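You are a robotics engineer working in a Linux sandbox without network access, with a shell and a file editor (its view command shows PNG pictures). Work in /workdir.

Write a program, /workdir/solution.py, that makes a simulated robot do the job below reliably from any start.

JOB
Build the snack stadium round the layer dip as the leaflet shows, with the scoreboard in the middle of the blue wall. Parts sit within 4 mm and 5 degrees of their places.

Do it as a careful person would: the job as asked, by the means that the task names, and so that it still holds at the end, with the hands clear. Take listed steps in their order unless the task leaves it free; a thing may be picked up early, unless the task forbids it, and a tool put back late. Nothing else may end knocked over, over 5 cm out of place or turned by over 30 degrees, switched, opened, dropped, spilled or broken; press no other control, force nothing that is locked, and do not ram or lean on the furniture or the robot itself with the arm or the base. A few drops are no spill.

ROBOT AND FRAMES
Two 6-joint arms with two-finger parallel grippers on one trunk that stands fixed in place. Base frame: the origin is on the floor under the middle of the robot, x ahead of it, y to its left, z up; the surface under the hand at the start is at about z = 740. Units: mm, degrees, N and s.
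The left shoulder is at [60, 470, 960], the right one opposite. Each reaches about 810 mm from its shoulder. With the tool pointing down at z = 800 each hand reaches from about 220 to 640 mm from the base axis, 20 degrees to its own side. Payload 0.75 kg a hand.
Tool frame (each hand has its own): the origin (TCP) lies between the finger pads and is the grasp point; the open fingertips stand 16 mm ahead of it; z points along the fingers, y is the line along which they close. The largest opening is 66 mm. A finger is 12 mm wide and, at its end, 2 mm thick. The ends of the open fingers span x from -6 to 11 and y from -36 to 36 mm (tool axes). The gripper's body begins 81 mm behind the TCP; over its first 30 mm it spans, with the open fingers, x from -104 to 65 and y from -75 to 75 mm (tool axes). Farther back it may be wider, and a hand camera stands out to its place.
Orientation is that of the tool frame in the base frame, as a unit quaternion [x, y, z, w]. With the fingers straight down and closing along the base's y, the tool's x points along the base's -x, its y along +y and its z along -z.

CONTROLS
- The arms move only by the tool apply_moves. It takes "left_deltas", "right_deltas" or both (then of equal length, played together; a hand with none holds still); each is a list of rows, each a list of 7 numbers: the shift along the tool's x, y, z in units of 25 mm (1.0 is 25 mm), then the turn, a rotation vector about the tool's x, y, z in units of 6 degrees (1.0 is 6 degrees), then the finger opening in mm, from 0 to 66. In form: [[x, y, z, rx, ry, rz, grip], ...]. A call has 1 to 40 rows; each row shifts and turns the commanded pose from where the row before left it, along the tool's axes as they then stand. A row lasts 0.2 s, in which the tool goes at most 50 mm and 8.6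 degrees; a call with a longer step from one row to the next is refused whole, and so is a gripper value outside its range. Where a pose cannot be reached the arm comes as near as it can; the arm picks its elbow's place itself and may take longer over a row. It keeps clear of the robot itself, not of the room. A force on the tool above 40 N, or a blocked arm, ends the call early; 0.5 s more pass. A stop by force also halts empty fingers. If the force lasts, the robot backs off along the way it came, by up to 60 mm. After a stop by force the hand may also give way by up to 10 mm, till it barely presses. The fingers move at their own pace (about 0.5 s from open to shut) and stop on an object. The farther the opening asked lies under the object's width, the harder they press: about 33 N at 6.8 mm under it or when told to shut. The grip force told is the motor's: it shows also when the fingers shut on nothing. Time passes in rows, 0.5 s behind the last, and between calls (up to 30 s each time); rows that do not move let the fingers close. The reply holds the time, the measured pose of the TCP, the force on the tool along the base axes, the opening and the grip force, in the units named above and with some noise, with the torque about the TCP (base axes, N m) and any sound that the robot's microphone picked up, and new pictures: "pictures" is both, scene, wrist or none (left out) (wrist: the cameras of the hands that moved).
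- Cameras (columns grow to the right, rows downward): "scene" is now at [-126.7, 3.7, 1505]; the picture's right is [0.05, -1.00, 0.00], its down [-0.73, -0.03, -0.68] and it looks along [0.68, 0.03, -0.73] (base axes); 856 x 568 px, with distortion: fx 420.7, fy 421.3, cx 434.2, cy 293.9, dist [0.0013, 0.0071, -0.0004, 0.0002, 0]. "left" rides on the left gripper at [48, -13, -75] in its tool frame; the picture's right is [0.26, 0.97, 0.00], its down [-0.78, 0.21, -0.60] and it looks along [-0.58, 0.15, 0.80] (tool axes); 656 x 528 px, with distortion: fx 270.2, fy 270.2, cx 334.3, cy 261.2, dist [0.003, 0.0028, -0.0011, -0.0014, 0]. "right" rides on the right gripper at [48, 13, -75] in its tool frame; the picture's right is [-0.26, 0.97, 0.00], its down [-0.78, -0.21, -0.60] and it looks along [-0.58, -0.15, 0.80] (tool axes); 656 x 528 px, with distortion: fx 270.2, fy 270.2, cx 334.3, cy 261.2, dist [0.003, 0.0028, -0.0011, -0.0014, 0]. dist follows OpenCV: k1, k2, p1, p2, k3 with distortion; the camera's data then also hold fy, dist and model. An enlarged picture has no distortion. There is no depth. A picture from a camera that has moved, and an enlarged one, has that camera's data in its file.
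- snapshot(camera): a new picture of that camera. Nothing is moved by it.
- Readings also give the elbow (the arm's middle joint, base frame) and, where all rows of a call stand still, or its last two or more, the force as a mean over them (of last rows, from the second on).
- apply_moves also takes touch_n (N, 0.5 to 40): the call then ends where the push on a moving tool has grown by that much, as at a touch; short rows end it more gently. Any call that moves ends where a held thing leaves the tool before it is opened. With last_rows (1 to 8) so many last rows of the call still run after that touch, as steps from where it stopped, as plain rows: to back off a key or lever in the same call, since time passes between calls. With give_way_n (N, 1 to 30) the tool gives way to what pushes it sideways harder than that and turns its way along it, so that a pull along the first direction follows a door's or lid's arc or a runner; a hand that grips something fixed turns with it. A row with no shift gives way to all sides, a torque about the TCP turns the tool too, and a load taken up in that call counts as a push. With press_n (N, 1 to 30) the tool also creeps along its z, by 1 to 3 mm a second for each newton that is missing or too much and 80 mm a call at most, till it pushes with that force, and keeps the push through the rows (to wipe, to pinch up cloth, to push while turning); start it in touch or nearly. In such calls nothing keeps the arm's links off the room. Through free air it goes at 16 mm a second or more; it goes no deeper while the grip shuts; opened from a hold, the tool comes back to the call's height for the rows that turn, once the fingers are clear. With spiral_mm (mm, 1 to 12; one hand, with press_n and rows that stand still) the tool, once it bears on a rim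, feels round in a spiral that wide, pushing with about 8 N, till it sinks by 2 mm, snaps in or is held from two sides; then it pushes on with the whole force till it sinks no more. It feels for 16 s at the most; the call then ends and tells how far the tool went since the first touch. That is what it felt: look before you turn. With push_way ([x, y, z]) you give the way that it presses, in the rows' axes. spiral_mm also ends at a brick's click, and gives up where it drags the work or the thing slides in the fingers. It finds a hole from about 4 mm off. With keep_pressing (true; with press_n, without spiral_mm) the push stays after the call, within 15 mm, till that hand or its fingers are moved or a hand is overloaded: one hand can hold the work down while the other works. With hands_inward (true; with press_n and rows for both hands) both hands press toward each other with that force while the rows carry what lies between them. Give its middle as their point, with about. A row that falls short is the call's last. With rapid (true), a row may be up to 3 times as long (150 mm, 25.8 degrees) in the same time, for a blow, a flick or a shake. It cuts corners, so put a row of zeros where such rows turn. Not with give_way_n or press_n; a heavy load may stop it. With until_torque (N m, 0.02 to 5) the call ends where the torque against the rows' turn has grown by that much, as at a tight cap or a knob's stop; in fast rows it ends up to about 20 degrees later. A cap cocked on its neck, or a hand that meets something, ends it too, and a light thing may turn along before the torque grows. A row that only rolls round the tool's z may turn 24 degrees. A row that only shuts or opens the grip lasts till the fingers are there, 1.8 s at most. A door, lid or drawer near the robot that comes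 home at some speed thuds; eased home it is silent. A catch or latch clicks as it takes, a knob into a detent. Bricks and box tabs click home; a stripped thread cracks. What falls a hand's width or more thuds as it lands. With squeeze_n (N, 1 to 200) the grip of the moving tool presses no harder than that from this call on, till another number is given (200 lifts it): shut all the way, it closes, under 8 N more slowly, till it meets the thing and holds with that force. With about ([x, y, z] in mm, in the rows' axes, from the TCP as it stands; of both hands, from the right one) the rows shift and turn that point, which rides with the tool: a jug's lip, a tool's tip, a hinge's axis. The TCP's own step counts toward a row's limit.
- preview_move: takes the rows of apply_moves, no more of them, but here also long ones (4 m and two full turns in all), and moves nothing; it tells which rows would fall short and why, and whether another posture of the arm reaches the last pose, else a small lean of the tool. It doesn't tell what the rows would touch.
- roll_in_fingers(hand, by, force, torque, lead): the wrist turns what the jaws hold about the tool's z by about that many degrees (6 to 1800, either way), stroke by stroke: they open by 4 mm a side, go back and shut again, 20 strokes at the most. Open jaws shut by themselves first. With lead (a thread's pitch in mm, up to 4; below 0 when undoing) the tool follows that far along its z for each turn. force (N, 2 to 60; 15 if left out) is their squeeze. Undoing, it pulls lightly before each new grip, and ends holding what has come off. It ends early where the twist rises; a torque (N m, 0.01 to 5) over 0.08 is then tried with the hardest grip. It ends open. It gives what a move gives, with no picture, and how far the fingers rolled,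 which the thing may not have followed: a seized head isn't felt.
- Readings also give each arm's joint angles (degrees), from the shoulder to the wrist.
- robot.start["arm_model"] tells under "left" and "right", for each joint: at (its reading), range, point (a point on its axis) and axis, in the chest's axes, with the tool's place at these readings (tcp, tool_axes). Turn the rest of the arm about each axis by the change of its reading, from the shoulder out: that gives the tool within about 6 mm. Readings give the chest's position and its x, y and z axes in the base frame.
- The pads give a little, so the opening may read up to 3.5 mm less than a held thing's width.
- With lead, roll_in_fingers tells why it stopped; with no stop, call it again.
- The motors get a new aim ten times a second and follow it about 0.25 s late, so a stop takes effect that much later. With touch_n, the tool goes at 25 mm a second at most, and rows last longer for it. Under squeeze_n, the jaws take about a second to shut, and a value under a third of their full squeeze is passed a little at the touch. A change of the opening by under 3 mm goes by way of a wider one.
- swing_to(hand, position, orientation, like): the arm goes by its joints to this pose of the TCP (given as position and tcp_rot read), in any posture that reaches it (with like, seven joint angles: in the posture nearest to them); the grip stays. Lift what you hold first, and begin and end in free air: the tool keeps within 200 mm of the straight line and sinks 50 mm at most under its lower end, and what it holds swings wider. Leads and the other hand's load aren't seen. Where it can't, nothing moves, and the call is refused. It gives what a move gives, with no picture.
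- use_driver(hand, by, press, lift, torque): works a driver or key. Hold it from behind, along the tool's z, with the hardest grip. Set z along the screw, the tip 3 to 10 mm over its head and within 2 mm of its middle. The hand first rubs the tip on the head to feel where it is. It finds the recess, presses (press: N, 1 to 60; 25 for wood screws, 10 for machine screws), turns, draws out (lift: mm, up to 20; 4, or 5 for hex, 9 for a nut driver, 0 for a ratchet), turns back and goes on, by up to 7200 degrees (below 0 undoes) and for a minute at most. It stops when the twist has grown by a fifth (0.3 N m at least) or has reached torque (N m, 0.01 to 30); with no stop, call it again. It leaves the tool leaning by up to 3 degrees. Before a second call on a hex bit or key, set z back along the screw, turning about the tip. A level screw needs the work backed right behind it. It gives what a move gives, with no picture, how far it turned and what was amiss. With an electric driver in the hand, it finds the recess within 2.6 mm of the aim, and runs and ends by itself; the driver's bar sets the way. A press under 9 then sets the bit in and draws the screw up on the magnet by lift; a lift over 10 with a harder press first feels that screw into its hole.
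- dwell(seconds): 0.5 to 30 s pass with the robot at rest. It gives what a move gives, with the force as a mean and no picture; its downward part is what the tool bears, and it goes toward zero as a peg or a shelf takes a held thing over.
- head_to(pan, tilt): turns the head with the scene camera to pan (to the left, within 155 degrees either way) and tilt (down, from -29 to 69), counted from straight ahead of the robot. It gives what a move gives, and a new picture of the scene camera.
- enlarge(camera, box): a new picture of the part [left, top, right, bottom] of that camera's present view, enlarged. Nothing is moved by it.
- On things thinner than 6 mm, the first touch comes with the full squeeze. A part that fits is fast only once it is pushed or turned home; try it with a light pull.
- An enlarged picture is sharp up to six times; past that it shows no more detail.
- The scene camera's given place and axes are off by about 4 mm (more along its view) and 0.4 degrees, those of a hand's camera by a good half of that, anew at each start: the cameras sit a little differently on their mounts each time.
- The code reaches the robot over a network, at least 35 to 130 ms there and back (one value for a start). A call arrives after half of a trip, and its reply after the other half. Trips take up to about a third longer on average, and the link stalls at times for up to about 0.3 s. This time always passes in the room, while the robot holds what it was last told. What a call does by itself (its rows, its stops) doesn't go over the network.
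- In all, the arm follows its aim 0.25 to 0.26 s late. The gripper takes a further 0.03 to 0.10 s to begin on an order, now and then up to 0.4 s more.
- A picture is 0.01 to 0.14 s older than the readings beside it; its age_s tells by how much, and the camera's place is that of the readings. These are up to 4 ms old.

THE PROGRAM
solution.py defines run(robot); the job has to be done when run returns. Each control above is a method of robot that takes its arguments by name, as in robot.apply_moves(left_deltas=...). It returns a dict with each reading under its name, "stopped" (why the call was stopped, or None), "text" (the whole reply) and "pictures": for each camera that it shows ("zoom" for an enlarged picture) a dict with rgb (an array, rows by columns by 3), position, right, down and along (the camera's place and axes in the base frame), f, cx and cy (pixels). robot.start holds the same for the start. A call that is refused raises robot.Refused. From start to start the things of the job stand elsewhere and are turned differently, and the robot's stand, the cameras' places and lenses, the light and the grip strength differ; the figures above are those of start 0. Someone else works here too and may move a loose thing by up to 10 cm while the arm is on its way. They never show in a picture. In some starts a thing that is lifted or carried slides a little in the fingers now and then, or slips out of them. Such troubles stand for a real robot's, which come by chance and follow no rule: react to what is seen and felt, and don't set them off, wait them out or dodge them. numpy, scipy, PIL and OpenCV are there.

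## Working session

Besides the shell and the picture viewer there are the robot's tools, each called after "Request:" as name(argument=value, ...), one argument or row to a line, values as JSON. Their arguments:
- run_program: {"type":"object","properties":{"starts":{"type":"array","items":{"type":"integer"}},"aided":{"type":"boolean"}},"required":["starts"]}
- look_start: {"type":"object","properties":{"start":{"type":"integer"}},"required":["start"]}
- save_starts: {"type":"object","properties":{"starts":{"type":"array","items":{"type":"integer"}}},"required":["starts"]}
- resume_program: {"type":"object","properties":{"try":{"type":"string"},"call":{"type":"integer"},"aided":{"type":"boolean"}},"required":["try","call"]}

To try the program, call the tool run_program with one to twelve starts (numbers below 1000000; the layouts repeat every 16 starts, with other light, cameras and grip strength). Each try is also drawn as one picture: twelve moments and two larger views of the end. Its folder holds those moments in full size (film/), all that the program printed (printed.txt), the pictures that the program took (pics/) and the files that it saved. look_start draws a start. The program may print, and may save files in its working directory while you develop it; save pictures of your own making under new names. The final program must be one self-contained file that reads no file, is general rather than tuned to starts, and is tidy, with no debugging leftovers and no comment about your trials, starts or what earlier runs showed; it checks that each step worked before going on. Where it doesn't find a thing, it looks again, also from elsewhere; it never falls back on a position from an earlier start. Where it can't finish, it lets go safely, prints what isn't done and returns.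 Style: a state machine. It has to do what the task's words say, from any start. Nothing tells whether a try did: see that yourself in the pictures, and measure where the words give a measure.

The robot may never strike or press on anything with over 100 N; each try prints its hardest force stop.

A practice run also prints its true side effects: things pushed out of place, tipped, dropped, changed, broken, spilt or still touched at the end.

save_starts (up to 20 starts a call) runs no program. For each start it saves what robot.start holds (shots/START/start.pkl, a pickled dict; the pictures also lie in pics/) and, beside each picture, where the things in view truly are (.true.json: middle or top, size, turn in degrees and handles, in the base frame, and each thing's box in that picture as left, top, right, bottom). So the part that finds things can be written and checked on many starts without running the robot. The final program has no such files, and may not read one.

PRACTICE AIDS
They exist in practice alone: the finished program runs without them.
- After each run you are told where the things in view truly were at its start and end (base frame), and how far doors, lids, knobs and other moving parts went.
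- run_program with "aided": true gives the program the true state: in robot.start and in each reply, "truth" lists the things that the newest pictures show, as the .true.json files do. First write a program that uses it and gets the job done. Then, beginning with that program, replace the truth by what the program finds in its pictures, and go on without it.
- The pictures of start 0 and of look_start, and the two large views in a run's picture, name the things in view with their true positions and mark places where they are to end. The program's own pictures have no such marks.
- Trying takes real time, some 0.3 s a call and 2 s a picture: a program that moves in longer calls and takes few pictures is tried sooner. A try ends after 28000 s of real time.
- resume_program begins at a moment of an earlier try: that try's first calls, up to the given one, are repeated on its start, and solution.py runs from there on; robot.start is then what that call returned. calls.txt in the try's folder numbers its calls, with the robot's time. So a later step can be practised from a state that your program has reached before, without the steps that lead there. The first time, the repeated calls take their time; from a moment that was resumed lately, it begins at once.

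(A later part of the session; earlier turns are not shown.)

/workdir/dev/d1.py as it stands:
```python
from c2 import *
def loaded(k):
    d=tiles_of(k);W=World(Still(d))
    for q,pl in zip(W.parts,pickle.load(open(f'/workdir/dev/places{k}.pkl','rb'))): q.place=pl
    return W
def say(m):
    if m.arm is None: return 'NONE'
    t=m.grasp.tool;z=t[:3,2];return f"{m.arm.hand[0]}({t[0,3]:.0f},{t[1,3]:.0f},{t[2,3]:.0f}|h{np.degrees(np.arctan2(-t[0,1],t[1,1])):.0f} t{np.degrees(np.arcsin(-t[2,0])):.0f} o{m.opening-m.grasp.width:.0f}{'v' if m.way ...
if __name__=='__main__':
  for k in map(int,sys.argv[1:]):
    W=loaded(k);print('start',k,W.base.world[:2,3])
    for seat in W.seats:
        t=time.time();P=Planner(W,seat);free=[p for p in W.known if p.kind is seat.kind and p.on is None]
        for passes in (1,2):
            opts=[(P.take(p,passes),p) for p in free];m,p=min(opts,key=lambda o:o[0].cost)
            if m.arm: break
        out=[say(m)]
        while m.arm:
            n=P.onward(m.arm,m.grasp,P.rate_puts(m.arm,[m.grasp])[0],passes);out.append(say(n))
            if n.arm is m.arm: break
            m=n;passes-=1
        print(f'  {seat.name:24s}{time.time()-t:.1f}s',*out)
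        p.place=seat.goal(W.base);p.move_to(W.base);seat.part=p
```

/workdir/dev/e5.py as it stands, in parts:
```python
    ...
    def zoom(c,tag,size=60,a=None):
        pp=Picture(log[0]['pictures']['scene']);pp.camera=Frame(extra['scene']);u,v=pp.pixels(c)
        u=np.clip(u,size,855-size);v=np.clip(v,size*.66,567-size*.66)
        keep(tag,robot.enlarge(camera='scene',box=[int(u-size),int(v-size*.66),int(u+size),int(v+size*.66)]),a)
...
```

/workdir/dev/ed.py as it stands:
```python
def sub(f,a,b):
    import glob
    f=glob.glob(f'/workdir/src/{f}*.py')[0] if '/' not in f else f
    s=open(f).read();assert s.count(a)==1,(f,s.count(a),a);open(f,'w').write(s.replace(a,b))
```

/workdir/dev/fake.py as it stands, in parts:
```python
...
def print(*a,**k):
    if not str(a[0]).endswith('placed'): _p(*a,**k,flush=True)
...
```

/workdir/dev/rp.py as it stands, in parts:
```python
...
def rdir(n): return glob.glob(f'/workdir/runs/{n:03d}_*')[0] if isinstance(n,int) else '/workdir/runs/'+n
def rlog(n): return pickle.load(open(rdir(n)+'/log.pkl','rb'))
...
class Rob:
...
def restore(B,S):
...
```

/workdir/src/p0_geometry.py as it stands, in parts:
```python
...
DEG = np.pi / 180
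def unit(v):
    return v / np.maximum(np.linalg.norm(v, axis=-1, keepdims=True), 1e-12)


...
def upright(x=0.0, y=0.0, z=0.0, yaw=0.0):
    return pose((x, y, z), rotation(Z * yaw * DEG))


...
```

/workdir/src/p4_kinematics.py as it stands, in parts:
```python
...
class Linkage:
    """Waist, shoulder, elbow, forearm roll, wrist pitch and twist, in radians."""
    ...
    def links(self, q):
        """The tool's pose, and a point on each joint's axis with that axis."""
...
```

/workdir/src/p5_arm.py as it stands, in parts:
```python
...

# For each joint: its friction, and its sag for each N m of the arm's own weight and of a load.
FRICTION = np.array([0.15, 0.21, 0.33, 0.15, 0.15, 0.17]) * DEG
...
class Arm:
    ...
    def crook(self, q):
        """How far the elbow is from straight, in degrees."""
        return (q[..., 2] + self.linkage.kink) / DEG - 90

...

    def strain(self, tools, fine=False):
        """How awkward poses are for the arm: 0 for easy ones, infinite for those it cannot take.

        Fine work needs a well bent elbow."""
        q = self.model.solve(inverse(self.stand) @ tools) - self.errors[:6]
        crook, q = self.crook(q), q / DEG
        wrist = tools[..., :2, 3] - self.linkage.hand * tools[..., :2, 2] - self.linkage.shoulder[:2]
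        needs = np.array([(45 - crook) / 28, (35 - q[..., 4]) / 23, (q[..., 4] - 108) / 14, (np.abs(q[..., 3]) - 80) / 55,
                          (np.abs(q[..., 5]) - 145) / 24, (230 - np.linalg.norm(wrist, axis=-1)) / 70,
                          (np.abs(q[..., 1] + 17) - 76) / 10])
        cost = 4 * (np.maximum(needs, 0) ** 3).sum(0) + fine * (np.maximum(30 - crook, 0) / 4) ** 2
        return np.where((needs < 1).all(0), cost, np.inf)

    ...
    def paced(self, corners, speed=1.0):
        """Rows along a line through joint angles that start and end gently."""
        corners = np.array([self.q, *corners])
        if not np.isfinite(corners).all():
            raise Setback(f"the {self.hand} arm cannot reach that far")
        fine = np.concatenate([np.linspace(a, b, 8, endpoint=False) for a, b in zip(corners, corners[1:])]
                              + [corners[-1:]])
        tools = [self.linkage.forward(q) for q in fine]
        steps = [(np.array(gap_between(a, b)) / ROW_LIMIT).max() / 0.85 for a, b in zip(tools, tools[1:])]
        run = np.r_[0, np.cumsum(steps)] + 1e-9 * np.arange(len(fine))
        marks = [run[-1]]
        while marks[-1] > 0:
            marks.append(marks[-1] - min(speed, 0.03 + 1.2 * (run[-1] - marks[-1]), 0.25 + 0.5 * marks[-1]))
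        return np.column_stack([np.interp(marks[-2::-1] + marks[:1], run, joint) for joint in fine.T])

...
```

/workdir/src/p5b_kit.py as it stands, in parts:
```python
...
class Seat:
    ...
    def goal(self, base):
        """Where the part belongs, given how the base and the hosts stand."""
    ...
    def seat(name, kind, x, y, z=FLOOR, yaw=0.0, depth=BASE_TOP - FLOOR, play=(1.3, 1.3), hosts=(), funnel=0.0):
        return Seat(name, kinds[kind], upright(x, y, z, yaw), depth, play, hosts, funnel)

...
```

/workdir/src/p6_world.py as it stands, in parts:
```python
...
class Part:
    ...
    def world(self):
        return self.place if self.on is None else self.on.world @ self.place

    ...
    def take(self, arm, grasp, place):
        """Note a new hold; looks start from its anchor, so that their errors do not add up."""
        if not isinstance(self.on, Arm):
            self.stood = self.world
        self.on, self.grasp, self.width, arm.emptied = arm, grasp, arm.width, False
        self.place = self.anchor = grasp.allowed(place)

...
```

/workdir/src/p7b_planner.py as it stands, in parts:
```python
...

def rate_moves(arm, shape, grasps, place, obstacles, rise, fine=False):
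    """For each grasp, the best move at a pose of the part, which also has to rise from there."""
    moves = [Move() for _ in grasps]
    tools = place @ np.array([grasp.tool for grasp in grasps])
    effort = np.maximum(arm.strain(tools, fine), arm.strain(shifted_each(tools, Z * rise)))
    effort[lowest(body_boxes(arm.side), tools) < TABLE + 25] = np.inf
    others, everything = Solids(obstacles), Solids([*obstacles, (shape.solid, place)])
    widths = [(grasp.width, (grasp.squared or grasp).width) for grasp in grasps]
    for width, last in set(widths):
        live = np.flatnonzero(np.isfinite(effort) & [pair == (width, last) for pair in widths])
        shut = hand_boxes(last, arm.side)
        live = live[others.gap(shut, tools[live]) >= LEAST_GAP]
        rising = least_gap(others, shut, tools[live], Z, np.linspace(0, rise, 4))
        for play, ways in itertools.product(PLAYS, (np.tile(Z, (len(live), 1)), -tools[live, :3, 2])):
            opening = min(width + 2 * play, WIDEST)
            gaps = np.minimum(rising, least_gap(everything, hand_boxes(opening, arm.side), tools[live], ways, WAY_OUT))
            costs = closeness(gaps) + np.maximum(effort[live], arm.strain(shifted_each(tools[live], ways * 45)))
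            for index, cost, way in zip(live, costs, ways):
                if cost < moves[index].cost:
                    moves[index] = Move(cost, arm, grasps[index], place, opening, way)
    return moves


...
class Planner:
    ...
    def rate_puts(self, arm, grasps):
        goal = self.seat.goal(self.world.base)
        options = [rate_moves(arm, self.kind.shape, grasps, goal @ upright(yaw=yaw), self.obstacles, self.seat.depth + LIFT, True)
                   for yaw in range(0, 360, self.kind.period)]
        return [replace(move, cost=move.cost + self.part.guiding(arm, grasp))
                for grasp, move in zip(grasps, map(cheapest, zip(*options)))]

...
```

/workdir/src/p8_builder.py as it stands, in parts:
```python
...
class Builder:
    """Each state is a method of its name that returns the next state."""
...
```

```bash
cd /workdir; grep -n "ERRAND\|>>>" runs/022_start31/log.txt | cut -c1-200; awk '/ERRAND dip dish/{f=1} f' runs/022_start31/log.txt | cut -c1-220 | head -50
```

```text
24:ERRAND corner post[349. 168.]->aside cpu7 l(0,0,36|h-0 t-0 o16v)0.0
49:ERRAND base[528.  -2.]->drag cpu0 l(60,-125,31|h180 t-40 o16v)0.7
64:ERRAND corner post[356. 276.]->aside cpu3 l(0,0,46|h-90 t-0 o16v)0.0
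89:ERRAND corner post[324. 201.]->aside cpu3 l(0,0,36|h180 t-0 o16v)0.0
115:ERRAND holder[534. 240.]->drag cpu1 l(-125,0,25|h-0 t40 o16v)1.1
130:ERRAND corner post[715. 137.]->aside cpu1 l(0,0,74|h-90 t60 o16z)4.5
155:ERRAND scoreboard[724. 281.]->aside cpu3 l(26,8,49|h-120 t35 o16z)14.5 pinch
182:ERRAND dip dish[ 408. -323.]->dip dish cpu2 r(72,0,57|h90 t10 o16v)1.7
199:>>> CARRY: the right arm stopped: stopped in row 4 (right hand): the force on the tool passed its limit at 40 N (the readings are from after the stop); the commanded pose is now the measured one
203:>>> REGAIN: the right arm stopped: stopped in row 3 (right hand): the force on the tool passed its limit at 40 N (the readings are from after the stop); the commanded pose is now the measured one
207:>>> REGAIN: the right arm stopped: stopped in row 3 (right hand): the force on the tool passed its limit at 40 N (the readings are from after the stop); the commanded pose is now the measured one
211:>>> REGAIN: the right arm stopped: stopped in row 3 (right hand): the force on the tool passed its limit at 40 N (the readings are from after the stop); the commanded pose is now the measured one
215:>>> REGAIN: the right arm stopped: stopped in row 3 (right hand): the force on the tool passed its limit at 40 N (the readings are from after the stop); the commanded pose is now the measured one
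219:>>> REGAIN: the right arm stopped: stopped in row 4 (right hand): the force on the tool passed its limit at 40 N (the readings are from after the stop); the commanded pose is now the measured one
ERRAND dip dish[ 408. -323.]->dip dish cpu2 r(72,0,57|h90 t10 o16v)1.7
  APPROACH call 244 t405 real 960
      l n17 miss [-0.7  1.1 -0.7  0.2  0.3  0.7] F [0.9, -0.3, -6.3] 
      r n31 miss [ 0.2 -0.2 -0.1 -0.  -0.1 -0. ] F [0.8, -0.7, 4.6] 
    L39 x1 0.1s dip dish 0.87x260/0.85x260 [-1.2 -1.1 -0.  -0.   0.1 -1.4] | r[ 0.8 -0.2 -0.3]w20.9c[-0. -0.  0.] 
  GRASP call 250 t420 real 975
      r n7 miss [-0.3 -0.1  0.4  0.   0.1  0.3] F [0.4, 0.4, 4.3] 
    L40 x1 0.2s dip dish 0.83x259/0.85x260 [-0.1 -0.1 -0.  -0.   0.1 -0.1] | r[ 0.  -0.  -0.7]w20.9c[-0. -0.  0.] 
      r n7 miss [-0.  -1.  -0.2 -0.1  0.1  0.1] F [1.3, 1.1, 4.2] 
  LIFT call 255 t426 real 984
      r n8 miss [ 1.1  1.   0.1  0.3 -0.3 -0.1] F [2.8, 1.6, -14.4] 
    L41 x1 0.1s dip dish 0.83x192/0.85x260 [ 0.8 -1.2  2.5  1.4  0.1  0.3] | r[ 0.4 -0.1  0.6]w4.9c[-0. -0.  0.] 
  ROUTE call 258 t428 real 992
   route r(72,0,57|h90 t10 o16z)0.8 [498.7  -0.5 749. ]
  CARRY call 258 t428 real 992
      r n44 miss [ 1.8  0.3  1.6 -0.2 -0.3  0.4] F [-19.2, -18.0, -10.8] 
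    L42 x1 0.2s dip dish 0.89x176/0.93x260 [ 0.6  0.1  0.2 -0.3  0.7 -0.4] | base 0.90x190/0.99x260 [-0.2 -0.   0.   0.   0.   0. ] | r[ 1.1 -0.2  0.7]w4.9c[-0.1 -0.1 -0. ] ERR[ -0.3   2.2 144.3  -0.6   0.2   0.7] 
>>> CARRY: the right arm stopped: stopped in row 4 (right hand): the force on the tool passed its limit at 40 N (the readings are from after the stop); the commanded pose is now the measured one
  RECOVER call 264 t442 real 1019
      r n5 miss [ 3.5  2.7 10.9  1.3 -1.5  0.3] F [-10.5, -9.1, -10.6] 
  REGAIN call 265 t444 real 1022
>>> REGAIN: the right arm stopped: stopped in row 3 (right hand): the force on the tool passed its limit at 40 N (the readings are from after the stop); the commanded pose is now the measured one
  RECOVER call 268 t445 real 1028
      r n2 miss [-2.9  3.7 -0.2  0.  -0.   0.5] F [-15.7, -14.6, -9.4] 
  REGAIN call 269 t446 real 1029
>>> REGAIN: the right arm stopped: stopped in row 3 (right hand): the force on the tool passed its limit at 40 N (the readings are from after the stop); the commanded pose is now the measured one
  RECOVER call 272 t448 real 1035
      r n4 miss [-4.   7.2  4.2  0.5 -0.5  0.6] F [-8.1, -7.1, -10.3] 
  REGAIN call 273 t450 real 1037
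>>> REGAIN: the right arm stopped: stopped in row 3 (right hand): the force on the tool passed its limit at 40 N (the readings are from after the stop); the commanded pose is now the measured one
  RECOVER call 276 t451 real 1043
      r n4 miss [-2.2  2.8  0.8  0.2 -0.2  0.2] F [-6.2, -5.4, -11.1] 
  REGAIN call 277 t453 real 1045
>>> REGAIN: the right arm stopped: stopped in row 3 (right hand): the force on the tool passed its limit at 40 N (the readings are from after the stop); the commanded pose is now the measured one
  RECOVER call 280 t455 real 1050
      r n4 miss [-4.   3.4 -1.7 -0.1  0.1  0.3] F [-4.1, -3.4, -10.5] 
  REGAIN call 281 t456 real 1053
>>> REGAIN: the right arm stopped: stopped in row 4 (right hand): the force on the tool passed its limit at 40 N (the readings are from after the stop); the commanded pose is now the measured one
  RECOVER call 284 t458 real 1058
```

```bash
cd /workdir/dev; export OMP_NUM_THREADS=1; cat rp.py | head -50; cat > t.py <<'E'
from rp import *
import glob,os
rows=[]
for d in sorted(glob.glob('../runs/0[12]*/log.pkl')):
    name=d.split('/')[2]
    if int(name[:3])<17: continue
    try: L=rlog(name)
    except Exception as e: continue
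    for hand in('left','right'):
        K=Linkage(L['start'],hand)
        out=[]
        for s in L['sends']:
            if s[2]!=hand or s[1] in('DRAG','PUSH','PECK','SET_DOWN'): continue
            q=s[5];crook=(q[2]+K.kink)/DEG-90
            tool,pts,ax=K.links(q)
            F=np.array(s[8])+Z*s[6]*9.81
            rad=unit(pts[3]-pts[1])
            out.append((crook,abs(F@rad)*0.303*np.sin(crook*DEG/2),np.linalg.norm(s[8]),s[6]))
        out=np.array(out)
        if len(out)<10: continue
        lo=out[out[:,0]<45];hi=out[(out[:,0]>=45)&(out[:,0]<90)]
        if len(lo): print(name,hand[0],len(lo),'tau lo',np.percentile(lo[:,1],[50,90,100]).round(2).tolist(),'hi',np.percentile(hi[:,1],[50,90,100]).round(2).tolist(),'maxF',[round(float(x),1) for x in lo[lo[:,2].argmax()]],'mincrook',round(lo[:,0].min()))
E
python3 t.py
```

```text
"""replay helpers: load a run's log"""
import os;os.environ['OMP_NUM_THREADS']='1'
from d1 import *
from PIL import Image
def rdir(n): return glob.glob(f'/workdir/runs/{n:03d}_*')[0] if isinstance(n,int) else '/workdir/runs/'+n
def rlog(n): return pickle.load(open(rdir(n)+'/log.pkl','rb'))
def rpic(n,no,cam):
    f=f'{rdir(n)}/pics/{no:03d}_{cam}';j=json.load(open(f+'.json'))
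    return f,j
class Rob:
    def __init__(s,start): s.start=start
def restore(B,S):
    W=B.world;T=W.parts+W.arms
    for p,(pl,on,rise,sh) in zip(W.parts,S['parts']): p.place,p.on,p.rise,p.shifts=pl,None if on is None else T[on],rise,sh
    for p,(an,g) in zip(W.parts,S['holds']): p.anchor,p.grasp=an,g and Grasp(**g)
    W.seats[:]=[s for s in W.seats if s.name in S['names']]
    for s,i in zip(W.seats,S['seats']): s.part=None if i is None else T[i]
    for a,d in zip(W.arms,S['arms']):
        a.assume(d['errors'])
        for k,v in d.items(): setattr(a,k,v)
    B.foreman.prepared=S['prepared']
    W.overview=Picture(B.robot.start['pictures']['scene'],S['head'][1]);W.overview.camera=Frame(S['head'][0])
def replay(n,look,L=None):
    L=L or rlog(n);e=[l for l in L['looks'] if l['n']==look][0];B=Builder(Rob(L['start']));restore(B,e['S']);W=B.world;T=W.parts+W.arms
    files=sorted(glob.glob(rdir(n)+'/pics/*.json'));P=[]
    for no,hand,data in e['pics']:
        f=[f for f in files if f.endswith((f'_{hand}.json','_zoom.json')) and np.allclose(json.load(open(f))['position'],data['position'],atol=.06) and abs(json.load(open(f))['cx']-data['cx'])<.06]
        f=min(f,key=lambda f:abs(int(os.path.basename(f).split('_')[0])-(no or 0)))
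        d=dict(data,rgb=np.array(Image.open(f[:-4]+'png').convert('RGB')))
        if hand:
            P.append(W.from_hand(W.arms[hand=='right'],d))
        else: P.append(W.from_head(d))
    return B,P,{T[i]:d for i,d in e['doubts']}
def pano(n,W):
    fs=sorted(glob.glob(rdir(n)+'/pics/*zoom.json'))[:6]
    W.table_view=W.from_head(stitched([dict(json.load(open(f)),rgb=np.array(Image.open(f[:-4]+'png').convert('RGB'))) for f in fs]))
def drawn(pic,sights):
    im=pic.rgb.copy()
    for s in sights:
        if s.picture is pic and s.count:
            for p,w in zip(s.pixels,getattr(s,'support',np.zeros(s.count))): cv2.circle(im,(int(p[0]*16),int(p[1]*16)),14,(0,255,0) if w>0.5 else (255,0,255),-1,cv2.LINE_AA,4)
    return im
def montage(rows,scale=1):
    ims=[np.hstack([cv2.resize(i,None,fx=528/i.shape[0],fy=528/i.shape[0],interpolation=cv2.INTER_AREA)[:528] for i in r]) for r in rows];w=max(i.shape[1] for i in ims)
    cv2.imwrite('/workdir/v/a.jpg',cv2.resize(np.vstack([np.pad(i,((0,0),(0,w-i.shape[1]),(0,0))) for i in ims]),None,fx=scale,fy=scale,interpolation=cv2.INTER_AREA)[...,::-1])
D6=np.array([1,1,1,57.3,57.3,57.3])
def crop(p,sights,pt,mm,dots=True):
    c=p.pixels(np.array([pt]))[0].astype(int);r=int(mm*p.focal[0]/np.linalg.norm(pt-p.camera.world[:3,3]))
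    big=cv2.copyMakeBorder(p.rgb,999,999,999,999,cv2.BORDER_CONSTANT);c=np.clip(c,-500,1300)
    im=cv2.resize(big[999+c[1]-r:999+c[1]+r,999+c[0]-r:999+c[0]+r],(528,528),interpolation=cv2.INTER_CUBIC)
019_start14 r 1 tau lo [1.37, 1.37, 1.37] hi [1.07, 2.28, 2.85] maxF [44.9, 1.4, 12.1, 0.1] mincrook 45
019_start5 l 15 tau lo [1.23, 2.05, 2.21] hi [1.02, 2.31, 3.03] maxF [36.6, 2.2, 24.5, 0.0] mincrook 29
019_start5 r 4 tau lo [0.37, 1.99, 2.56] hi [1.1, 2.37, 3.51] maxF [43.8, 2.6, 23.7, 0.3] mincrook 43
019_start6 l 5 tau lo [0.14, 1.22, 1.64] hi [0.84, 2.26, 3.05] maxF [22.8, 1.6, 27.7, 0.0] mincrook 23
019_start6 r 5 tau lo [0.72, 2.04, 2.48] hi [1.38, 2.14, 2.77] maxF [45.0, 2.5, 22.4, 0.0] mincrook 32
019_start7 l 37 tau lo [1.34, 2.35, 2.8] hi [0.71, 2.3, 2.82] maxF [32.4, 2.7, 32.8, 0.0] mincrook 24
019_start7 r 11 tau lo [1.45, 2.74, 2.95] hi [0.88, 2.2, 2.54] maxF [37.6, 2.7, 28.9, 0.0] mincrook 36
020_start2 l 64 tau lo [1.05, 2.03, 2.79] hi [1.54, 2.55, 3.11] maxF [26.2, 2.2, 33.5, 0.0] mincrook 22
020_start2 r 22 tau lo [1.09, 2.23, 2.39] hi [2.07, 2.32, 2.41] maxF [42.7, 2.4, 22.1, 0.0] mincrook 26
020_start5 l 76 tau lo [0.92, 2.26, 2.79] hi [0.87, 2.42, 2.84] maxF [43.8, 2.8, 25.8, 0.0] mincrook 29
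020_start5 r 1 tau lo [2.7, 2.7, 2.7] hi [0.84, 2.42, 3.18] maxF [42.3, 2.7, 25.7, 0.3] mincrook 42
020_start6 l 69 tau lo [0.93, 2.3, 2.91] hi [0.8, 2.54, 3.21] maxF [26.2, 2.3, 34.4, 0.0] mincrook 21
020_start6 r 11 tau lo [0.75, 1.31, 2.09] hi [0.96, 2.37, 2.82] maxF [45.0, 2.1, 19.1, 0.0] mincrook 33
020_start7 l 57 tau lo [0.81, 2.19, 2.83] hi [1.54, 2.52, 3.07] maxF [27.8, 2.4, 33.9, 0.1] mincrook 21
020_start7 r 9 tau lo [0.39, 2.31, 2.55] hi [1.3, 2.44, 2.98] maxF [33.1, 2.6, 30.3, 0.0] mincrook 29
020_start9 l 55 tau lo [0.67, 2.18, 2.9] hi [0.74, 2.44, 3.18] maxF [36.4, 2.8, 30.7, 0.1] mincrook 21
020_start9 r 12 tau lo [1.35, 1.79, 2.25] hi [1.41, 2.45, 2.65] maxF [26.2, 2.2, 33.5, 0.1] mincrook 22
021_start17 l 108 tau lo [1.15, 2.07, 2.59] hi [1.09, 2.36, 2.9] maxF [37.6, 2.6, 27.3, 0.0] mincrook 21
021_start17 r 43 tau lo [1.03, 2.26, 2.89] hi [0.99, 2.25, 2.84] maxF [22.4, 1.7, 29.1, 0.3] mincrook 22
021_start18 l 60 tau lo [0.95, 2.12, 2.9] hi [0.88, 2.57, 3.18] maxF [26.4, 2.2, 33.4, 0.0] mincrook 25
021_start18 r 102 tau lo [0.9, 2.16, 2.83] hi [1.08, 2.42, 2.94] maxF [28.4, 2.4, 33.2, 0.1] mincrook 20
021_start19 l 50 tau lo [0.44, 2.09, 2.74] hi [0.97, 2.49, 3.27] maxF [19.8, 1.4, 27.7, 0.0] mincrook 7
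021_start19 r 37 tau lo [0.56, 1.89, 2.29] hi [1.21, 2.14, 3.31] maxF [25.4, 2.1, 32.2, 0.1] mincrook 20
021_start21 l 13 tau lo [1.42, 2.17, 2.38] hi [0.66, 2.33, 2.76] maxF [35.8, 2.4, 26.2, 0.0] mincrook 17
021_start21 r 18 tau lo [0.53, 1.55, 2.17] hi [0.89, 2.49, 3.13] maxF [22.3, 1.6, 28.2, 0.1] mincrook 22
021_start22 r 11 tau lo [0.67, 1.28, 1.88] hi [1.87, 2.0, 2.12] maxF [36.4, 1.9, 20.4, 0.0] mincrook 22
021_start23 l 149 tau lo [0.75, 2.2, 2.95] hi [0.98, 2.62, 3.15] maxF [28.6, 2.3, 31.5, 0.0] mincrook 19
021_start23 r 30 tau lo [1.17, 2.55, 2.75] hi [1.0, 2.49, 3.23] maxF [30.4, 2.5, 33.1, 0.1] mincrook 21
021_start24 l 92 tau lo [0.87, 2.22, 2.83] hi [1.17, 2.44, 3.06] maxF [25.1, 2.2, 34.1, 0.0] mincrook 19
021_start24 r 64 tau lo [0.93, 1.98, 2.69] hi [1.22, 2.39, 2.86] maxF [19.6, 1.8, 35.3, 0.0] mincrook 15
021_start25 l 161 tau lo [0.69, 1.82, 3.03] hi [0.97, 2.46, 3.25] maxF [24.1, 2.1, 34.1, 0.0] mincrook 20
021_start25 r 73 tau lo [0.85, 1.84, 2.68] hi [0.82, 2.41, 3.28] maxF [20.1, 1.8, 35.3, 0.1] mincrook 17
021_start26 l 39 tau lo [0.6, 1.91, 2.69] hi [0.75, 2.21, 3.08] maxF [36.9, 2.5, 25.8, 0.0] mincrook 20
021_start26 r 101 tau lo [0.78, 1.72, 2.55] hi [0.87, 2.17, 2.79] maxF [19.6, 1.6, 31.0, 0.0] mincrook 17
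021_start27 l 191 tau lo [0.66, 1.46, 2.97] hi [1.13, 2.61, 3.41] maxF [22.3, 2.0, 34.2, 0.0] mincrook 6
021_start27 r 59 tau lo [0.58, 1.79, 2.63] hi [0.64, 2.0, 2.79] maxF [20.3, 1.5, 29.9, 0.1] mincrook 19
021_start28 l 93 tau lo [0.96, 2.14, 2.67] hi [0.94, 2.35, 2.95] maxF [28.9, 2.2, 30.2, 0.0] mincrook 19
021_start28 r 94 tau lo [0.79, 1.87, 2.81] hi [0.73, 2.26, 2.97] maxF [25.2, 2.1, 33.2, 0.0] mincrook 18
022_start20 l 80 tau lo [0.84, 2.32, 3.23] hi [0.66, 2.46, 3.2] maxF [42.4, 3.2, 30.6, 0.1] mincrook 18
022_start20 r 139 tau lo [0.66, 1.8, 2.7] hi [0.85, 2.11, 3.11] maxF [18.4, 1.5, 31.3, 0.0] mincrook 16
022_start29 l 65 tau lo [0.49, 1.93, 2.69] hi [0.93, 2.48, 2.87] maxF [33.7, 2.6, 30.1, 0.0] mincrook 21
022_start29 r 97 tau lo [0.64, 1.57, 2.44] hi [0.86, 2.18, 2.78] maxF [23.5, 2.0, 33.5, 0.1] mincrook 15
022_start31 l 9 tau lo [0.66, 2.1, 2.37] hi [1.16, 2.53, 2.94] maxF [32.4, 2.0, 26.5, 0.0] mincrook 32
022_start31 r 15 tau lo [1.3, 1.72, 1.87] hi [0.29, 1.7, 1.93] maxF [23.5, 1.7, 28.4, 0.3] mincrook 21
022_start32 l 19 tau lo [0.64, 1.97, 2.23] hi [1.33, 2.4, 2.74] maxF [35.3, 2.2, 26.2, 0.0] mincrook 31
022_start34 l 153 tau lo [0.9, 2.12, 2.92] hi [1.11, 2.49, 3.15] maxF [30.2, 2.4, 32.2, 0.0] mincrook 21
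022_start34 r 75 tau lo [0.74, 2.18, 2.61] hi [1.02, 2.28, 2.97] maxF [31.6, 2.6, 33.0, 0.1] mincrook 21
022_start38 l 98 tau lo [0.85, 2.14, 2.92] hi [0.83, 2.52, 3.11] maxF [26.0, 2.3, 35.2, 0.0] mincrook 20
022_start38 r 59 tau lo [0.97, 2.18, 2.59] hi [1.04, 2.1, 2.85] maxF [19.0, 1.4, 29.1, 0.3] mincrook 19
022_start42 l 99 tau lo [0.88, 1.96, 2.84] hi [0.66, 2.37, 2.98] maxF [39.5, 2.6, 26.7, 0.0] mincrook 21
022_start42 r 67 tau lo [0.53, 2.01, 2.87] hi [0.75, 2.27, 2.85] maxF [35.1, 2.6, 29.5, 0.1] mincrook 19
022_start43 l 180 tau lo [0.78, 1.98, 2.84] hi [1.07, 2.66, 3.24] maxF [24.8, 2.2, 34.4, 0.0] mincrook 20
022_start43 r 36 tau lo [0.84, 2.03, 2.27] hi [0.9, 2.09, 2.6] maxF [38.9, 2.3, 23.9, 0.0] mincrook 21
```

```bash
cd /workdir; cat src/p6_world.py; cat dev/ed.py; grep -h "ERRAND dip" runs/02[0-2]*/log.txt | awk '{print $(NF-2),$(NF-1),$NF}' | sort | uniq -c
```

```text
# ---------------------------------------------------------------------------
# What is believed about the things on the table, and how looks correct it
# ---------------------------------------------------------------------------

HAND_DOUBT = spread(1.0, 0.2)
STANDING_DOUBT = spread((3, 3, 0.4), (0.3, 0.3, 3))
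PANORAMA_FOCAL = 1150.0
GONE, SURE, FOUND, FAIR, CLEAR = 0.35, 0.5, 0.58, 0.66, 0.8
ENOUGH = 25
FREE_RISE = 35.0
BRINK_COVER = np.array([(-2.5, -2.5, 0), (2.5, 2.5, 0)])


class Part:
    """A thing with its pose on the table, on another part or in a hand; no pose while it is lost."""

    def __init__(self, kind):
        self.kind, self.shape, self.name = kind, kind.shape, kind.name
        self.place = self.on = None
        self.grasp = self.anchor = self.stood = None
        self.width = 0.0
        self.rise = FREE_RISE
        self.bad_takes, self.bad_puts = [], []
        self.shifts = 0

    def holding(self, arm, grasp):
        """The cost of taking this part by a grasp, which grows when ones like it have failed."""
        return grasp.holding + 3 * sum(move.resembles(arm, grasp) for move in self.bad_takes)

    def guiding(self, arm, grasp):
        return grasp.guiding + 6 * sum(move.resembles(arm, grasp) for move in self.bad_puts)

    @property
    def world(self):
        return self.place if self.on is None else self.on.world @ self.place

    def move_to(self, on):
        world, self.on = self.world, on
        self.place = world if on is None else inverse(on.world) @ world

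    def take(self, arm, grasp, place):
        """Note a new hold; looks start from its anchor, so that their errors do not add up."""
        if not isinstance(self.on, Arm):
            self.stood = self.world
        self.on, self.grasp, self.width, arm.emptied = arm, grasp, arm.width, False
        self.place = self.anchor = grasp.allowed(place)

    @property
    def slipped(self):
        return self.on.emptied or self.on.width < 0.4 * self.width - 1

    def hold_doubt(self):
        """How the part may have shifted between the pads, and turned about them."""
        doubt = spread((1.2, 0.4, 1.2), (1.0, 2.2, 1.0))
        if self.grasp.spin:
            doubt = np.column_stack([doubt, np.r_[0, 0, 0, self.place[:3, 2] * self.grasp.spin * DEG]])
        doubt[:3] += np.cross(doubt[3:].T, self.place[:3, 3]).T
        return doubt

    @property
    def corners(self):
        return carry(self.world, self.shape.corners)

    @property
    def sole(self):
        """The lowest corners, in the part's own frame."""
        return corners_of(self.shape.solid[0])[::2] * (1, 1, 0)


def standing(place):
    return upright(*place[:2, 3], TABLE, yaw_of(place))


def solids_of(parts):
    return [(part.shape.solid, part.world) for part in parts]


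@dataclass
class Seen:
    """The share of a part's edges in view that the pictures bear out, and their number."""
    share: float
    count: int


def stitched(tiles):
    """One picture from enlarged tiles of the same view."""
    spans = np.array([[(np.array(corner) - (tile["cx"], tile["cy"])) * PANORAMA_FOCAL / tile["f"]
                       for corner in ((0, 0), np.shape(tile["rgb"])[1::-1])] for tile in tiles])
    low = spans[:, 0].min(0)
    size = tuple(int(v) for v in spans[:, 1].max(0) - low)
    rgb = np.zeros((size[1], size[0], 3), np.uint8)
    for tile, (corner, _) in zip(tiles, spans):
        scale = PANORAMA_FOCAL / tile["f"]
        warp = np.column_stack([np.eye(2) * scale, corner - low + (scale - 1) / 2])
        cv2.warpAffine(np.asarray(tile["rgb"]), warp, size, rgb, cv2.INTER_CUBIC, cv2.BORDER_TRANSPARENT)
    return dict(tiles[0], rgb=rgb, f=PANORAMA_FOCAL, fy=PANORAMA_FOCAL, cx=-low[0], cy=-low[1])


class World:
    def __init__(self, robot):
        self.robot = robot
        self.arms = [Arm(robot, "left"), Arm(robot, "right")]
        self.kinds = make_kinds()
        self.seats = make_seats(self.kinds)
        self.parts = [Part(kind) for kind in self.kinds.values() for _ in range(kind.count)]
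        self.base, _, self.holder = self.parts[:3]
        self.overview = self.table_view = None
        self.sights = []

    @property
    def known(self):
        return [part for part in self.parts if part.place is not None]

    @property
    def lost(self):
        return [part for part in self.parts if part.place is None]

    @property
    def next_seat(self):
        return next((seat for seat in self.seats if seat.part is None), None)

    def free(self, kind):
        """The known parts of a kind that are not in their seats."""
        return [part for part in self.known if part.kind is kind and all(seat.part is not part for seat in self.seats)]

    def other(self, arm):
        return self.arms[arm is self.arms[0]]

    def cargo(self, arm):
        return next((part for part in self.parts if part.on is arm), None)

    def riders(self, carrier):
        """The parts that stand in or on another."""
        low, high = carrier.shape.bounds
        return [part for part in self.known if part is not carrier and part.on not in self.arms
                and inside(np.array([[low, high + 80 * Z]]), carry(inverse(carrier.world), part.world[None, :3, 3]))[0]]

    def things(self, without=()):
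        return solids_of(part for part in self.known if part not in without)

    def room(self):
        """The table, the wall behind it, the robot's stand, and what lies beyond the table's free stretch."""
        x, y = (TABLE_AREA.mean(0) if self.base.place is None else self.base.place[:2, 3])
        blocks = [box(2000, 2000, (0, TABLE)), box(300, 2000, (0, 2000), (x + 690, 0)), box(300, 2000, (0, 848), (-117, 0))]
        for arm in self.arms:
            blocks += [box(110, 110, (0, 1010), arm.linkage.shoulder[:2]),
                       box(2000, 300, (0, TABLE + 260), (0, y + 1050 * arm.side))]
        return [(np.array(blocks), np.eye(4))]

    def obstacles(self, without=()):
        return self.room() + self.things(without)

    @property
    def headroom(self):
        """The height above which a hand passes over all parts."""
        tops = [part.corners[:, 2].max() for part in self.known if part.kind.loose and part.on not in self.arms]
        return max([TABLE + 110, *tops]) + 22

    # Pictures

    def aim_head(self, pan):
        self.overview = Picture(self.robot.head_to(pan=pan, tilt=50)["pictures"]["scene"])

    def enlarged(self, low, high, camera="scene"):
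        return self.robot.enlarge(camera=camera, box=np.rint([*low, *high]).astype(int).tolist())["pictures"]["zoom"]

    def from_head(self, data):
        picture = Picture(data, self.overview.white)
        picture.camera = Frame(self.overview.camera.world)
        picture.hide([piece for arm in self.arms for piece in arm.pieces()], picture.focal[0] / 500)
        return picture

    def scene_picture(self, points):
        """The head camera's picture, enlarged round some points."""
        return self.from_head(self.enlarged(*self.overview.box_round(points, 6)))

    def panorama(self):
        """The whole table, sharply, from the head camera."""
        room = np.column_stack([TABLE_AREA, (TABLE, TABLE)])
        pixels = self.overview.pixels(np.vstack([corners_of(room), (room[1, 0], 0, TABLE + 280)]))
        low, high = np.maximum(pixels.min(0), 0), np.minimum(pixels.max(0), self.overview.size)
        size = np.ceil(self.overview.size * self.overview.focal[0] / PANORAMA_FOCAL)
        counts = np.ceil((high - low) / (size - 6)).astype(int)
        corners = itertools.product(*(np.linspace(a, b, n) for a, b, n in zip(low, high - size, counts)))
        self.table_view = self.from_head(stitched([self.enlarged(corner, corner + size) for corner in corners]))
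        return self.table_view

    def bare(self, spots, radius):
        """Whether the last panorama showed the bare table round each spot."""
        ring = carry(upright(z=TABLE), turn_about(2, np.arange(12) * np.pi / 6) @ X * radius)
        pixels = self.table_view.pixels(spots[:, None] + np.vstack([ring, (ring + TABLE * Z) / 2]))
        return (likeness(self.table_view.sample(pixels), np.array(COLOURS["cream"])) > 0.5).all(1)

    def from_hand(self, arm, data):
        picture = Picture(data, arm.white)
        arm.note_camera(picture.told)
        picture.camera, picture.arm = Frame(arm.world @ arm.eye), arm
        picture.covers = [(finger_boxes(arm.width), arm.world)]
        picture.hide(arm.finger_pieces(), picture.focal[0] / 90, np.max)
        picture.hide(self.other(arm).pieces(), picture.focal[0] / 50)
        return picture

    def hand_picture(self, arm):
        return self.from_hand(arm, self.robot.snapshot(camera=arm.hand)["pictures"][arm.hand])

    def close_up(self, picture, points):
        """A hand's picture again, enlarged round some points."""
        return self.from_hand(picture.arm, self.enlarged(*picture.box_round(points, 2.5), picture.arm.hand))

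    # Correcting and finding

    def look(self, pictures, doubts, anchors=(), rounds=3):
        """Correct the parts and hands that are in doubt; the anchors are trusted."""
        frames = {None: None}

        def frame_of(thing):
            if thing not in frames:
                place, on = (thing.world, None) if thing in self.arms else (thing.place, thing.on)
                frames[thing] = Frame(place, doubts.get(thing), frame_of(on))
            return frames[thing]

        for picture in pictures:
            if picture.arm is not None:
                picture.camera = Frame(picture.arm.eye, None, frame_of(picture.arm))
        shown = [part for part in dict.fromkeys([*doubts, *anchors]) if part not in self.arms]
        filled = [(seat.part.shape.solid + BRINK_COVER, seat.part.world) for seat in self.seats if seat.part]
        self.sights = [Sight(picture, part.shape, frame_of(part), filled if part is self.base else ())
                       for part in shown for picture in pictures]
        fit(self.sights, [(part.shape, frame_of(part)) for part in self.known], rounds=rounds)
        for thing in doubts:
            if thing in self.arms:
                thing.stand = frame_of(thing).world @ inverse(thing.world) @ thing.stand
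            else:
                thing.place = frame_of(thing).local
        result = {}
        for part in shown:
            own = [sight for sight in self.sights if sight.frame is frames[part]]
            count = sum(sight.count for sight in own)
            result[part] = Seen(sum(sight.agreement * sight.count for sight in own) / max(count, 1), count)
        return result

    def confirm(self, pictures, doubts, least=SURE):
        """Look, with growing doubt, till the pictures bear out the parts; the first of them has to be in view."""
        wanted, last, best, unclear = next(iter(doubts)), self.beliefs(doubts), None, []
        held = [part for part in self.parts if part in doubts and part.on in self.arms]
        for part in held:
            if part.slipped:
                raise Setback(f"the {part.name} has slipped out of the fingers")
        for scale in (1, 2.5, 6):
            self.believe({part: part.anchor for part in held})
            seen = self.look(pictures, {thing: doubt * (scale if thing in unclear else scale ** 0.3)
                                        for thing, doubt in doubts.items()})
            shares = {part: outcome.share * (outcome.count >= ENOUGH) for part, outcome in seen.items()
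                      if outcome.count >= 3 * ENOUGH or part is wanted}
            if best is None or sum(shares.get(part, 0) - share for part, share in best[0].items()) > 0.03 + 0.015 * scale:
                best = shares, self.beliefs(doubts), self.sights
            self.believe(last)
            unclear = [part for part, share in best[0].items() if share < (CLEAR if part.kind.loose else FOUND)]
            if not unclear:
                break
        shares, outcome, self.sights = best
        worst = min(shares, key=shares.get)
        if shares[worst] < least:
            raise Setback(f"the {worst.name} does not show where it should be")
        self.believe(outcome)
        for part in held:
            if max(gap_between(inverse(part.anchor), inverse(part.grasp.allowed(part.place)))) > 2.5:
                part.anchor = part.grasp.allowed(part.place)

    def beliefs(self, things):
        return {thing: thing.stand if thing in self.arms else thing.place for thing in things}

    def believe(self, beliefs):
        for thing, value in beliefs.items():
            setattr(thing, "stand" if thing in self.arms else "place", value)

    def recheck(self, picture, parts):
        """Correct the standing parts that a picture shows well, and return those that it shows to be gone."""
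        gone = []
        for part in parts:
            place = part.place
            seen = self.look([picture], {part: STANDING_DOUBT})[part]
            if seen.share < FOUND or seen.count < 2 * ENOUGH:
                part.place = place
            if seen.share < GONE and seen.count >= 2 * ENOUGH:
                gone.append(part)
        return gone

    def merit(self, picture, part, doubt):
        """Fit a part from where it is supposed to be, and rate the outcome."""
        seen = self.look([picture], {part: doubt})[part]
        whole = Sight(picture, part.shape, Frame(part.world))
        whole.lay_out([])
        in_view = min(1.0, (2 * seen.count / max(whole.count, 40)) ** 0.5)
        return seen.share * in_view * (0.6 + 0.4 * badge_shown(picture, part.shape, part.world))

    def overlaps(self, part):
        others = self.things([part, *(other for other in self.known if other.on is part)])
        return bool(others) and Solids(others).gap(part.shape.solid, part.world)[0] < -3

    def choose(self, picture, part, guesses, doubt, fallback=(FOUND, None)):
        """Give a part the best of some guessed poses, if that beats the merit of a fallback."""
        rated = [fallback]
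        for part.place in guesses:
            if not self.overlaps(part):
                merit = self.merit(picture, part, doubt)
                rated += [] if self.overlaps(part) else [(merit, part.place)]
        _, part.place = max(rated, key=lambda entry: entry[0])

    def find_base(self, finder):
        guesses = finder.guesses(self.base.shape, np.eye(4), 180, 4)
        self.choose(finder.picture, self.base, guesses, spread((4, 4, 3), (0.4, 0.4, 3)))
        if self.base.place is not None:
            self.base.place = upright(*self.base.place[:2, 3], TABLE, wrapped(yaw_of(self.base.place) + 90, 180) - 90)

    def level_head(self, picture):
        """Correct the head camera's pose so that the base lies flat on the table."""
        picture.camera = Frame(picture.told, spread(4, 0.4))
        self.look([picture], {self.base: spread((10, 10, 0), (0, 0, 1))}, rounds=4)
        picture.camera = self.overview.camera = Frame(picture.camera.world)

    def locate_camera(self, arm):
        """A view for calibrating an arm, if its camera shows the base well."""
        picture = self.hand_picture(arm)
        picture.camera = Frame(arm.world @ arm.eye, spread(7, 2.5))
        sight = Sight(picture, self.base.shape, Frame(self.base.world), most=400)
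        fit([sight], [(part.shape, Frame(part.world)) for part in self.known if part is not self.base], rounds=4)
        return [(arm.q.copy(), picture.camera.local, picture.camera.covariance)] if sight.agreement > 0.75 else []

    def find_hold(self, part):
        """Whether the cameras show how a part sits in the hand, even if it has swung far about the pads."""
        arm, rated = part.on, [(0, part.anchor, None)]
        pictures = [self.hand_picture(arm), self.scene_picture(carry(arm.world, corners_of(box(120, 120, (-60, 120)))))]
        before = self.beliefs([arm, part])
        for pitch in (0, 20, -20, 40, -40, 60, -60, 80, -80):
            self.believe({**before, part: pose(turn=rotation(Y * pitch * DEG)) @ part.anchor})
            seen = self.look(pictures, {part: 3 * part.hold_doubt(), arm: HAND_DOUBT})[part]
            if seen.share > FOUND and seen.count >= ENOUGH:
                rated.append((seen.share * seen.count ** 0.2, part.grasp.allowed(part.place), pitch))
                if seen.share > CLEAR:
                    break
        self.believe(before)
        _, part.anchor, pitch = max(rated, key=lambda entry: entry[0])
        part.place = part.anchor
        return pitch is not None

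    def sits(self, part, seat, leeway=1.0):
        """Whether a part is as near to its place as the leaflet asks."""
        error = inverse(self.base.world @ seat.place) @ part.world
        turn = wrapped(yaw_of(error), part.kind.period)
        return max(np.linalg.norm(error[:3, 3] / (seat.slack, 4.0, 3.5)), abs(turn) / 3.6, lean_of(error) / 4.6) < leeway

    def forget(self, part):
        part.on = part.place = None
        for seat in self.seats:
            if seat.part is part:
                seat.part = None

    def find_lost(self, finder):
        """Search for the lost parts; a second pass also tries the places that their neighbours suggest."""
        wanted = self.lost
        guesses = {kind: kind.guesses(finder) for kind in dict.fromkeys(part.kind for part in wanted)}
        for part in wanted:
            self.choose(finder.picture, part, guesses[part.kind], STANDING_DOUBT)
        for part in wanted:
            if part.kind.beside or part.place is None:
                hints = [other.world @ offset for other in self.known for word, offset in part.kind.beside
                         if word in other.name and other is not part and other.on is None]
                hints += [part.stood] * (part.stood is not None)
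                self.choose(finder.picture, part, hints + guesses[part.kind], STANDING_DOUBT)

    def reconsider(self, finder, part):
        """A part that has been pushed along itself still shows in part; see whether it shows far better nearby."""
        place = part.place
        merit, part.place = self.merit(finder.picture, part, STANDING_DOUBT), place
        if merit < CLEAR:
            guesses = part.kind.guesses(finder, place[:2, 3] + [[-104], [104]])
            self.choose(finder.picture, part, guesses, STANDING_DOUBT, (max(FOUND, merit + 0.12), place))

    def take_stock(self, finder):
        """Check the base and all parts against a picture of the whole table, and search for those that have gone."""
        picture, base = finder.picture, self.base
        place = base.place
        if self.look([picture], {base: STANDING_DOUBT[:, [0, 1, 5]]})[base].share < FOUND:
            self.find_base(finder)
        if base.place is None:
            base.place = place
            raise Setback("the base is not to be seen")
        unseated = [part for kind in self.kinds.values() for part in self.free(kind)]
        for part in unseated:
            if part.kind.loose and part.on is None:
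                self.reconsider(finder, part)
        for part in self.recheck(picture, [part for part in unseated if part is not base and part.on not in self.arms]):
            self.forget(part)
        self.find_lost(finder)
        seat = self.next_seat
        for part in [part for part in self.lost if seat and part.kind is seat.kind][:1]:
            part.on, part.place = base, inverse(base.world) @ seat.goal(base)
            if self.merit(picture, part, spread(1.2, (1.5, 1.5, 6))) < FOUND:
                self.forget(part)
        for part in self.free(seat.kind) if seat else ():
            if part.on is base and self.sits(part, seat):
                seat.part = part


def sub(f,a,b):
    import glob
    f=glob.glob(f'/workdir/src/{f}*.py')[0] if '/' not in f else f
    s=open(f).read();assert s.count(a)==1,(f,s.count(a),a);open(f,'w').write(s.replace(a,b))
      8 r(-72,0,57|h-90 t-0 o16v)0.6
      1 r(-72,0,57|h-90 t-0 o16v)1.3
      1 r(-72,0,57|h-90 t10 o16v)2.5
     11 r(72,0,57|h-90 t-0 o16v)0.6
      1 r(72,0,57|h-90 t20 o16v)3.4
      1 r(72,0,57|h-90 t40 o10z)3.2
      4 r(72,0,57|h90 t-0 o16v)0.6
      1 r(72,0,57|h90 t-0 o16v)1.3
      1 r(72,0,57|h90 t10 o16v)1.7
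      1 r(72,0,57|h90 t20 o16v)3.3
```

```bash
cd /workdir/dev; export OMP_NUM_THREADS=1; cat > e.py <<'E'
from ed import sub
sub('p5_','''    def strain(self, tools, fine=False):
        """How awkward poses are for the arm: 0 for easy ones, infinite for those it cannot take.

        Fine work needs a well bent elbow."""
''','''    def strain(self, tools, least_crook=0.0):
        """How awkward poses are for the arm: 0 for easy ones, infinite for those it cannot take."""
        least_crook = max(least_crook, CROOK_PER_KG * self.load)
''')
sub('p5_','''fine * (np.maximum(30 - crook, 0) / 4) ** 2''','''(np.maximum(least_crook - crook, 0) / 4) ** 2''')
sub('p5_','''# For each joint: its friction''','''# Fine work needs a well bent elbow. So does a load: near full stretch the joints' friction reads as a great force.
FINE_CROOK = 30.0
CROOK_PER_KG = 150.0
WARY_CROOK, WARY_STEP = 42.0, 0.45 * DEG

# For each joint: its friction''')
sub('p5_','''        """Rows along a line through joint angles that start and end gently."""''','''        """Rows along a line through joint angles that start and end gently; after a stop, a stretched elbow creeps."""''')
sub('p5_','''        run = np.r_[0, np.cumsum(steps)]''','''        if not self.synced:
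            steps = np.maximum(steps, np.abs(np.diff(fine[:, 2])) / WARY_STEP * (self.crook(fine[1:]) < WARY_CROOK))
        run = np.r_[0, np.cumsum(steps)]''')
sub('p7b','obstacles, rise, fine=False):','obstacles, rise, least_crook=0.0):')
sub('p7b','arm.strain(tools, fine)','arm.strain(tools, least_crook)')
sub('p7b','''        goal = self.seat.goal(self.world.base)
        options = [rate_moves(arm, self.kind.shape, grasps, goal @ upright(yaw=yaw), self.obstacles, self.seat.depth + LIFT, True)
''','''        goal, crook = self.seat.goal(self.world.base), max(FINE_CROOK, CROOK_PER_KG * self.kind.mass)
        options = [rate_moves(arm, self.kind.shape, grasps, goal @ upright(yaw=yaw), self.obstacles, self.seat.depth + LIFT, crook)
''')
E
python3 e.py; cat > t.py <<'E'
from rp import *
n='022_start32';L=rlog(n);print(list(L['states']))
B=Builder(Rob(L['start']));restore(B,L['states'][179]);W=B.world
fs=[f for f in sorted(glob.glob(rdir(n)+'/pics/*zoom.json'))];print([os.path.basename(f)[:3] for f in fs])
E
cat d1.py | head -20; python3 t.py; grep -n ">>>\|SEARCH" ../runs/022_start32/log.txt | cut -c1-150 | head -20
```

```text
from c2 import *
def loaded(k):
    d=tiles_of(k);W=World(Still(d))
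    for q,pl in zip(W.parts,pickle.load(open(f'/workdir/dev/places{k}.pkl','rb'))): q.place=pl
    return W
def say(m):
    if m.arm is None: return 'NONE'
    t=m.grasp.tool;z=t[:3,2];return f"{m.arm.hand[0]}({t[0,3]:.0f},{t[1,3]:.0f},{t[2,3]:.0f}|h{np.degrees(np.arctan2(-t[0,1],t[1,1])):.0f} t{np.degrees(np.arcsin(-t[2,0])):.0f} o{m.opening-m.grasp.width:.0f}{'v' if m.way[2]>.999 else 'z'}){m.cost:.1f}"
if __name__=='__main__':
  for k in map(int,sys.argv[1:]):
    W=loaded(k);print('start',k,W.base.world[:2,3])
    for seat in W.seats:
        t=time.time();P=Planner(W,seat);free=[p for p in W.known if p.kind is seat.kind and p.on is None]
        for passes in (1,2):
            opts=[(P.take(p,passes),p) for p in free];m,p=min(opts,key=lambda o:o[0].cost)
            if m.arm: break
        out=[say(m)]
        while m.arm:
            n=P.onward(m.arm,m.grasp,P.rate_puts(m.arm,[m.grasp])[0],passes);out.append(say(n))
            if n.arm is m.arm: break
[37, 73, 91, 126, 163, 179, 194, 209, 224, 239]
['005', '006', '007', '008', '009', '010', '029', '047', '048', '050', '051', '052', '053', '054', '060', '063', '071', '076', '079', '088', '095', '098', '108', '109', '111', '112', '113', '114', '115', '120', '123', '131', '136', '139', '146', '149', '150', '151', '152', '153', '154', '159', '162', '170', '175', '178', '186', '193', '199', '200', '201', '202', '203', '204', '209', '214', '215', '216', '217', '218', '220', '225', '230', '231', '232', '233', '234', '235', '241', '246', '247', '248', '249', '250', '251', '257', '262', '263', '264', '265', '266', '267', '273']
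126:>>> APPROACH: the dip dish does not show where it should be
130:  SEARCH call 173 t325 real 829
137:>>> APPROACH: the dip dish does not show where it should be
141:  SEARCH call 188 t342 real 855
148:>>> APPROACH: the dip dish does not show where it should be
152:  SEARCH call 203 t357 real 881
159:>>> APPROACH: the dip dish does not show where it should be
163:  SEARCH call 218 t376 real 911
170:>>> APPROACH: the dip dish does not show where it should be
174:  SEARCH call 233 t400 real 941
181:>>> APPROACH: the dip dish does not show where it should be
```

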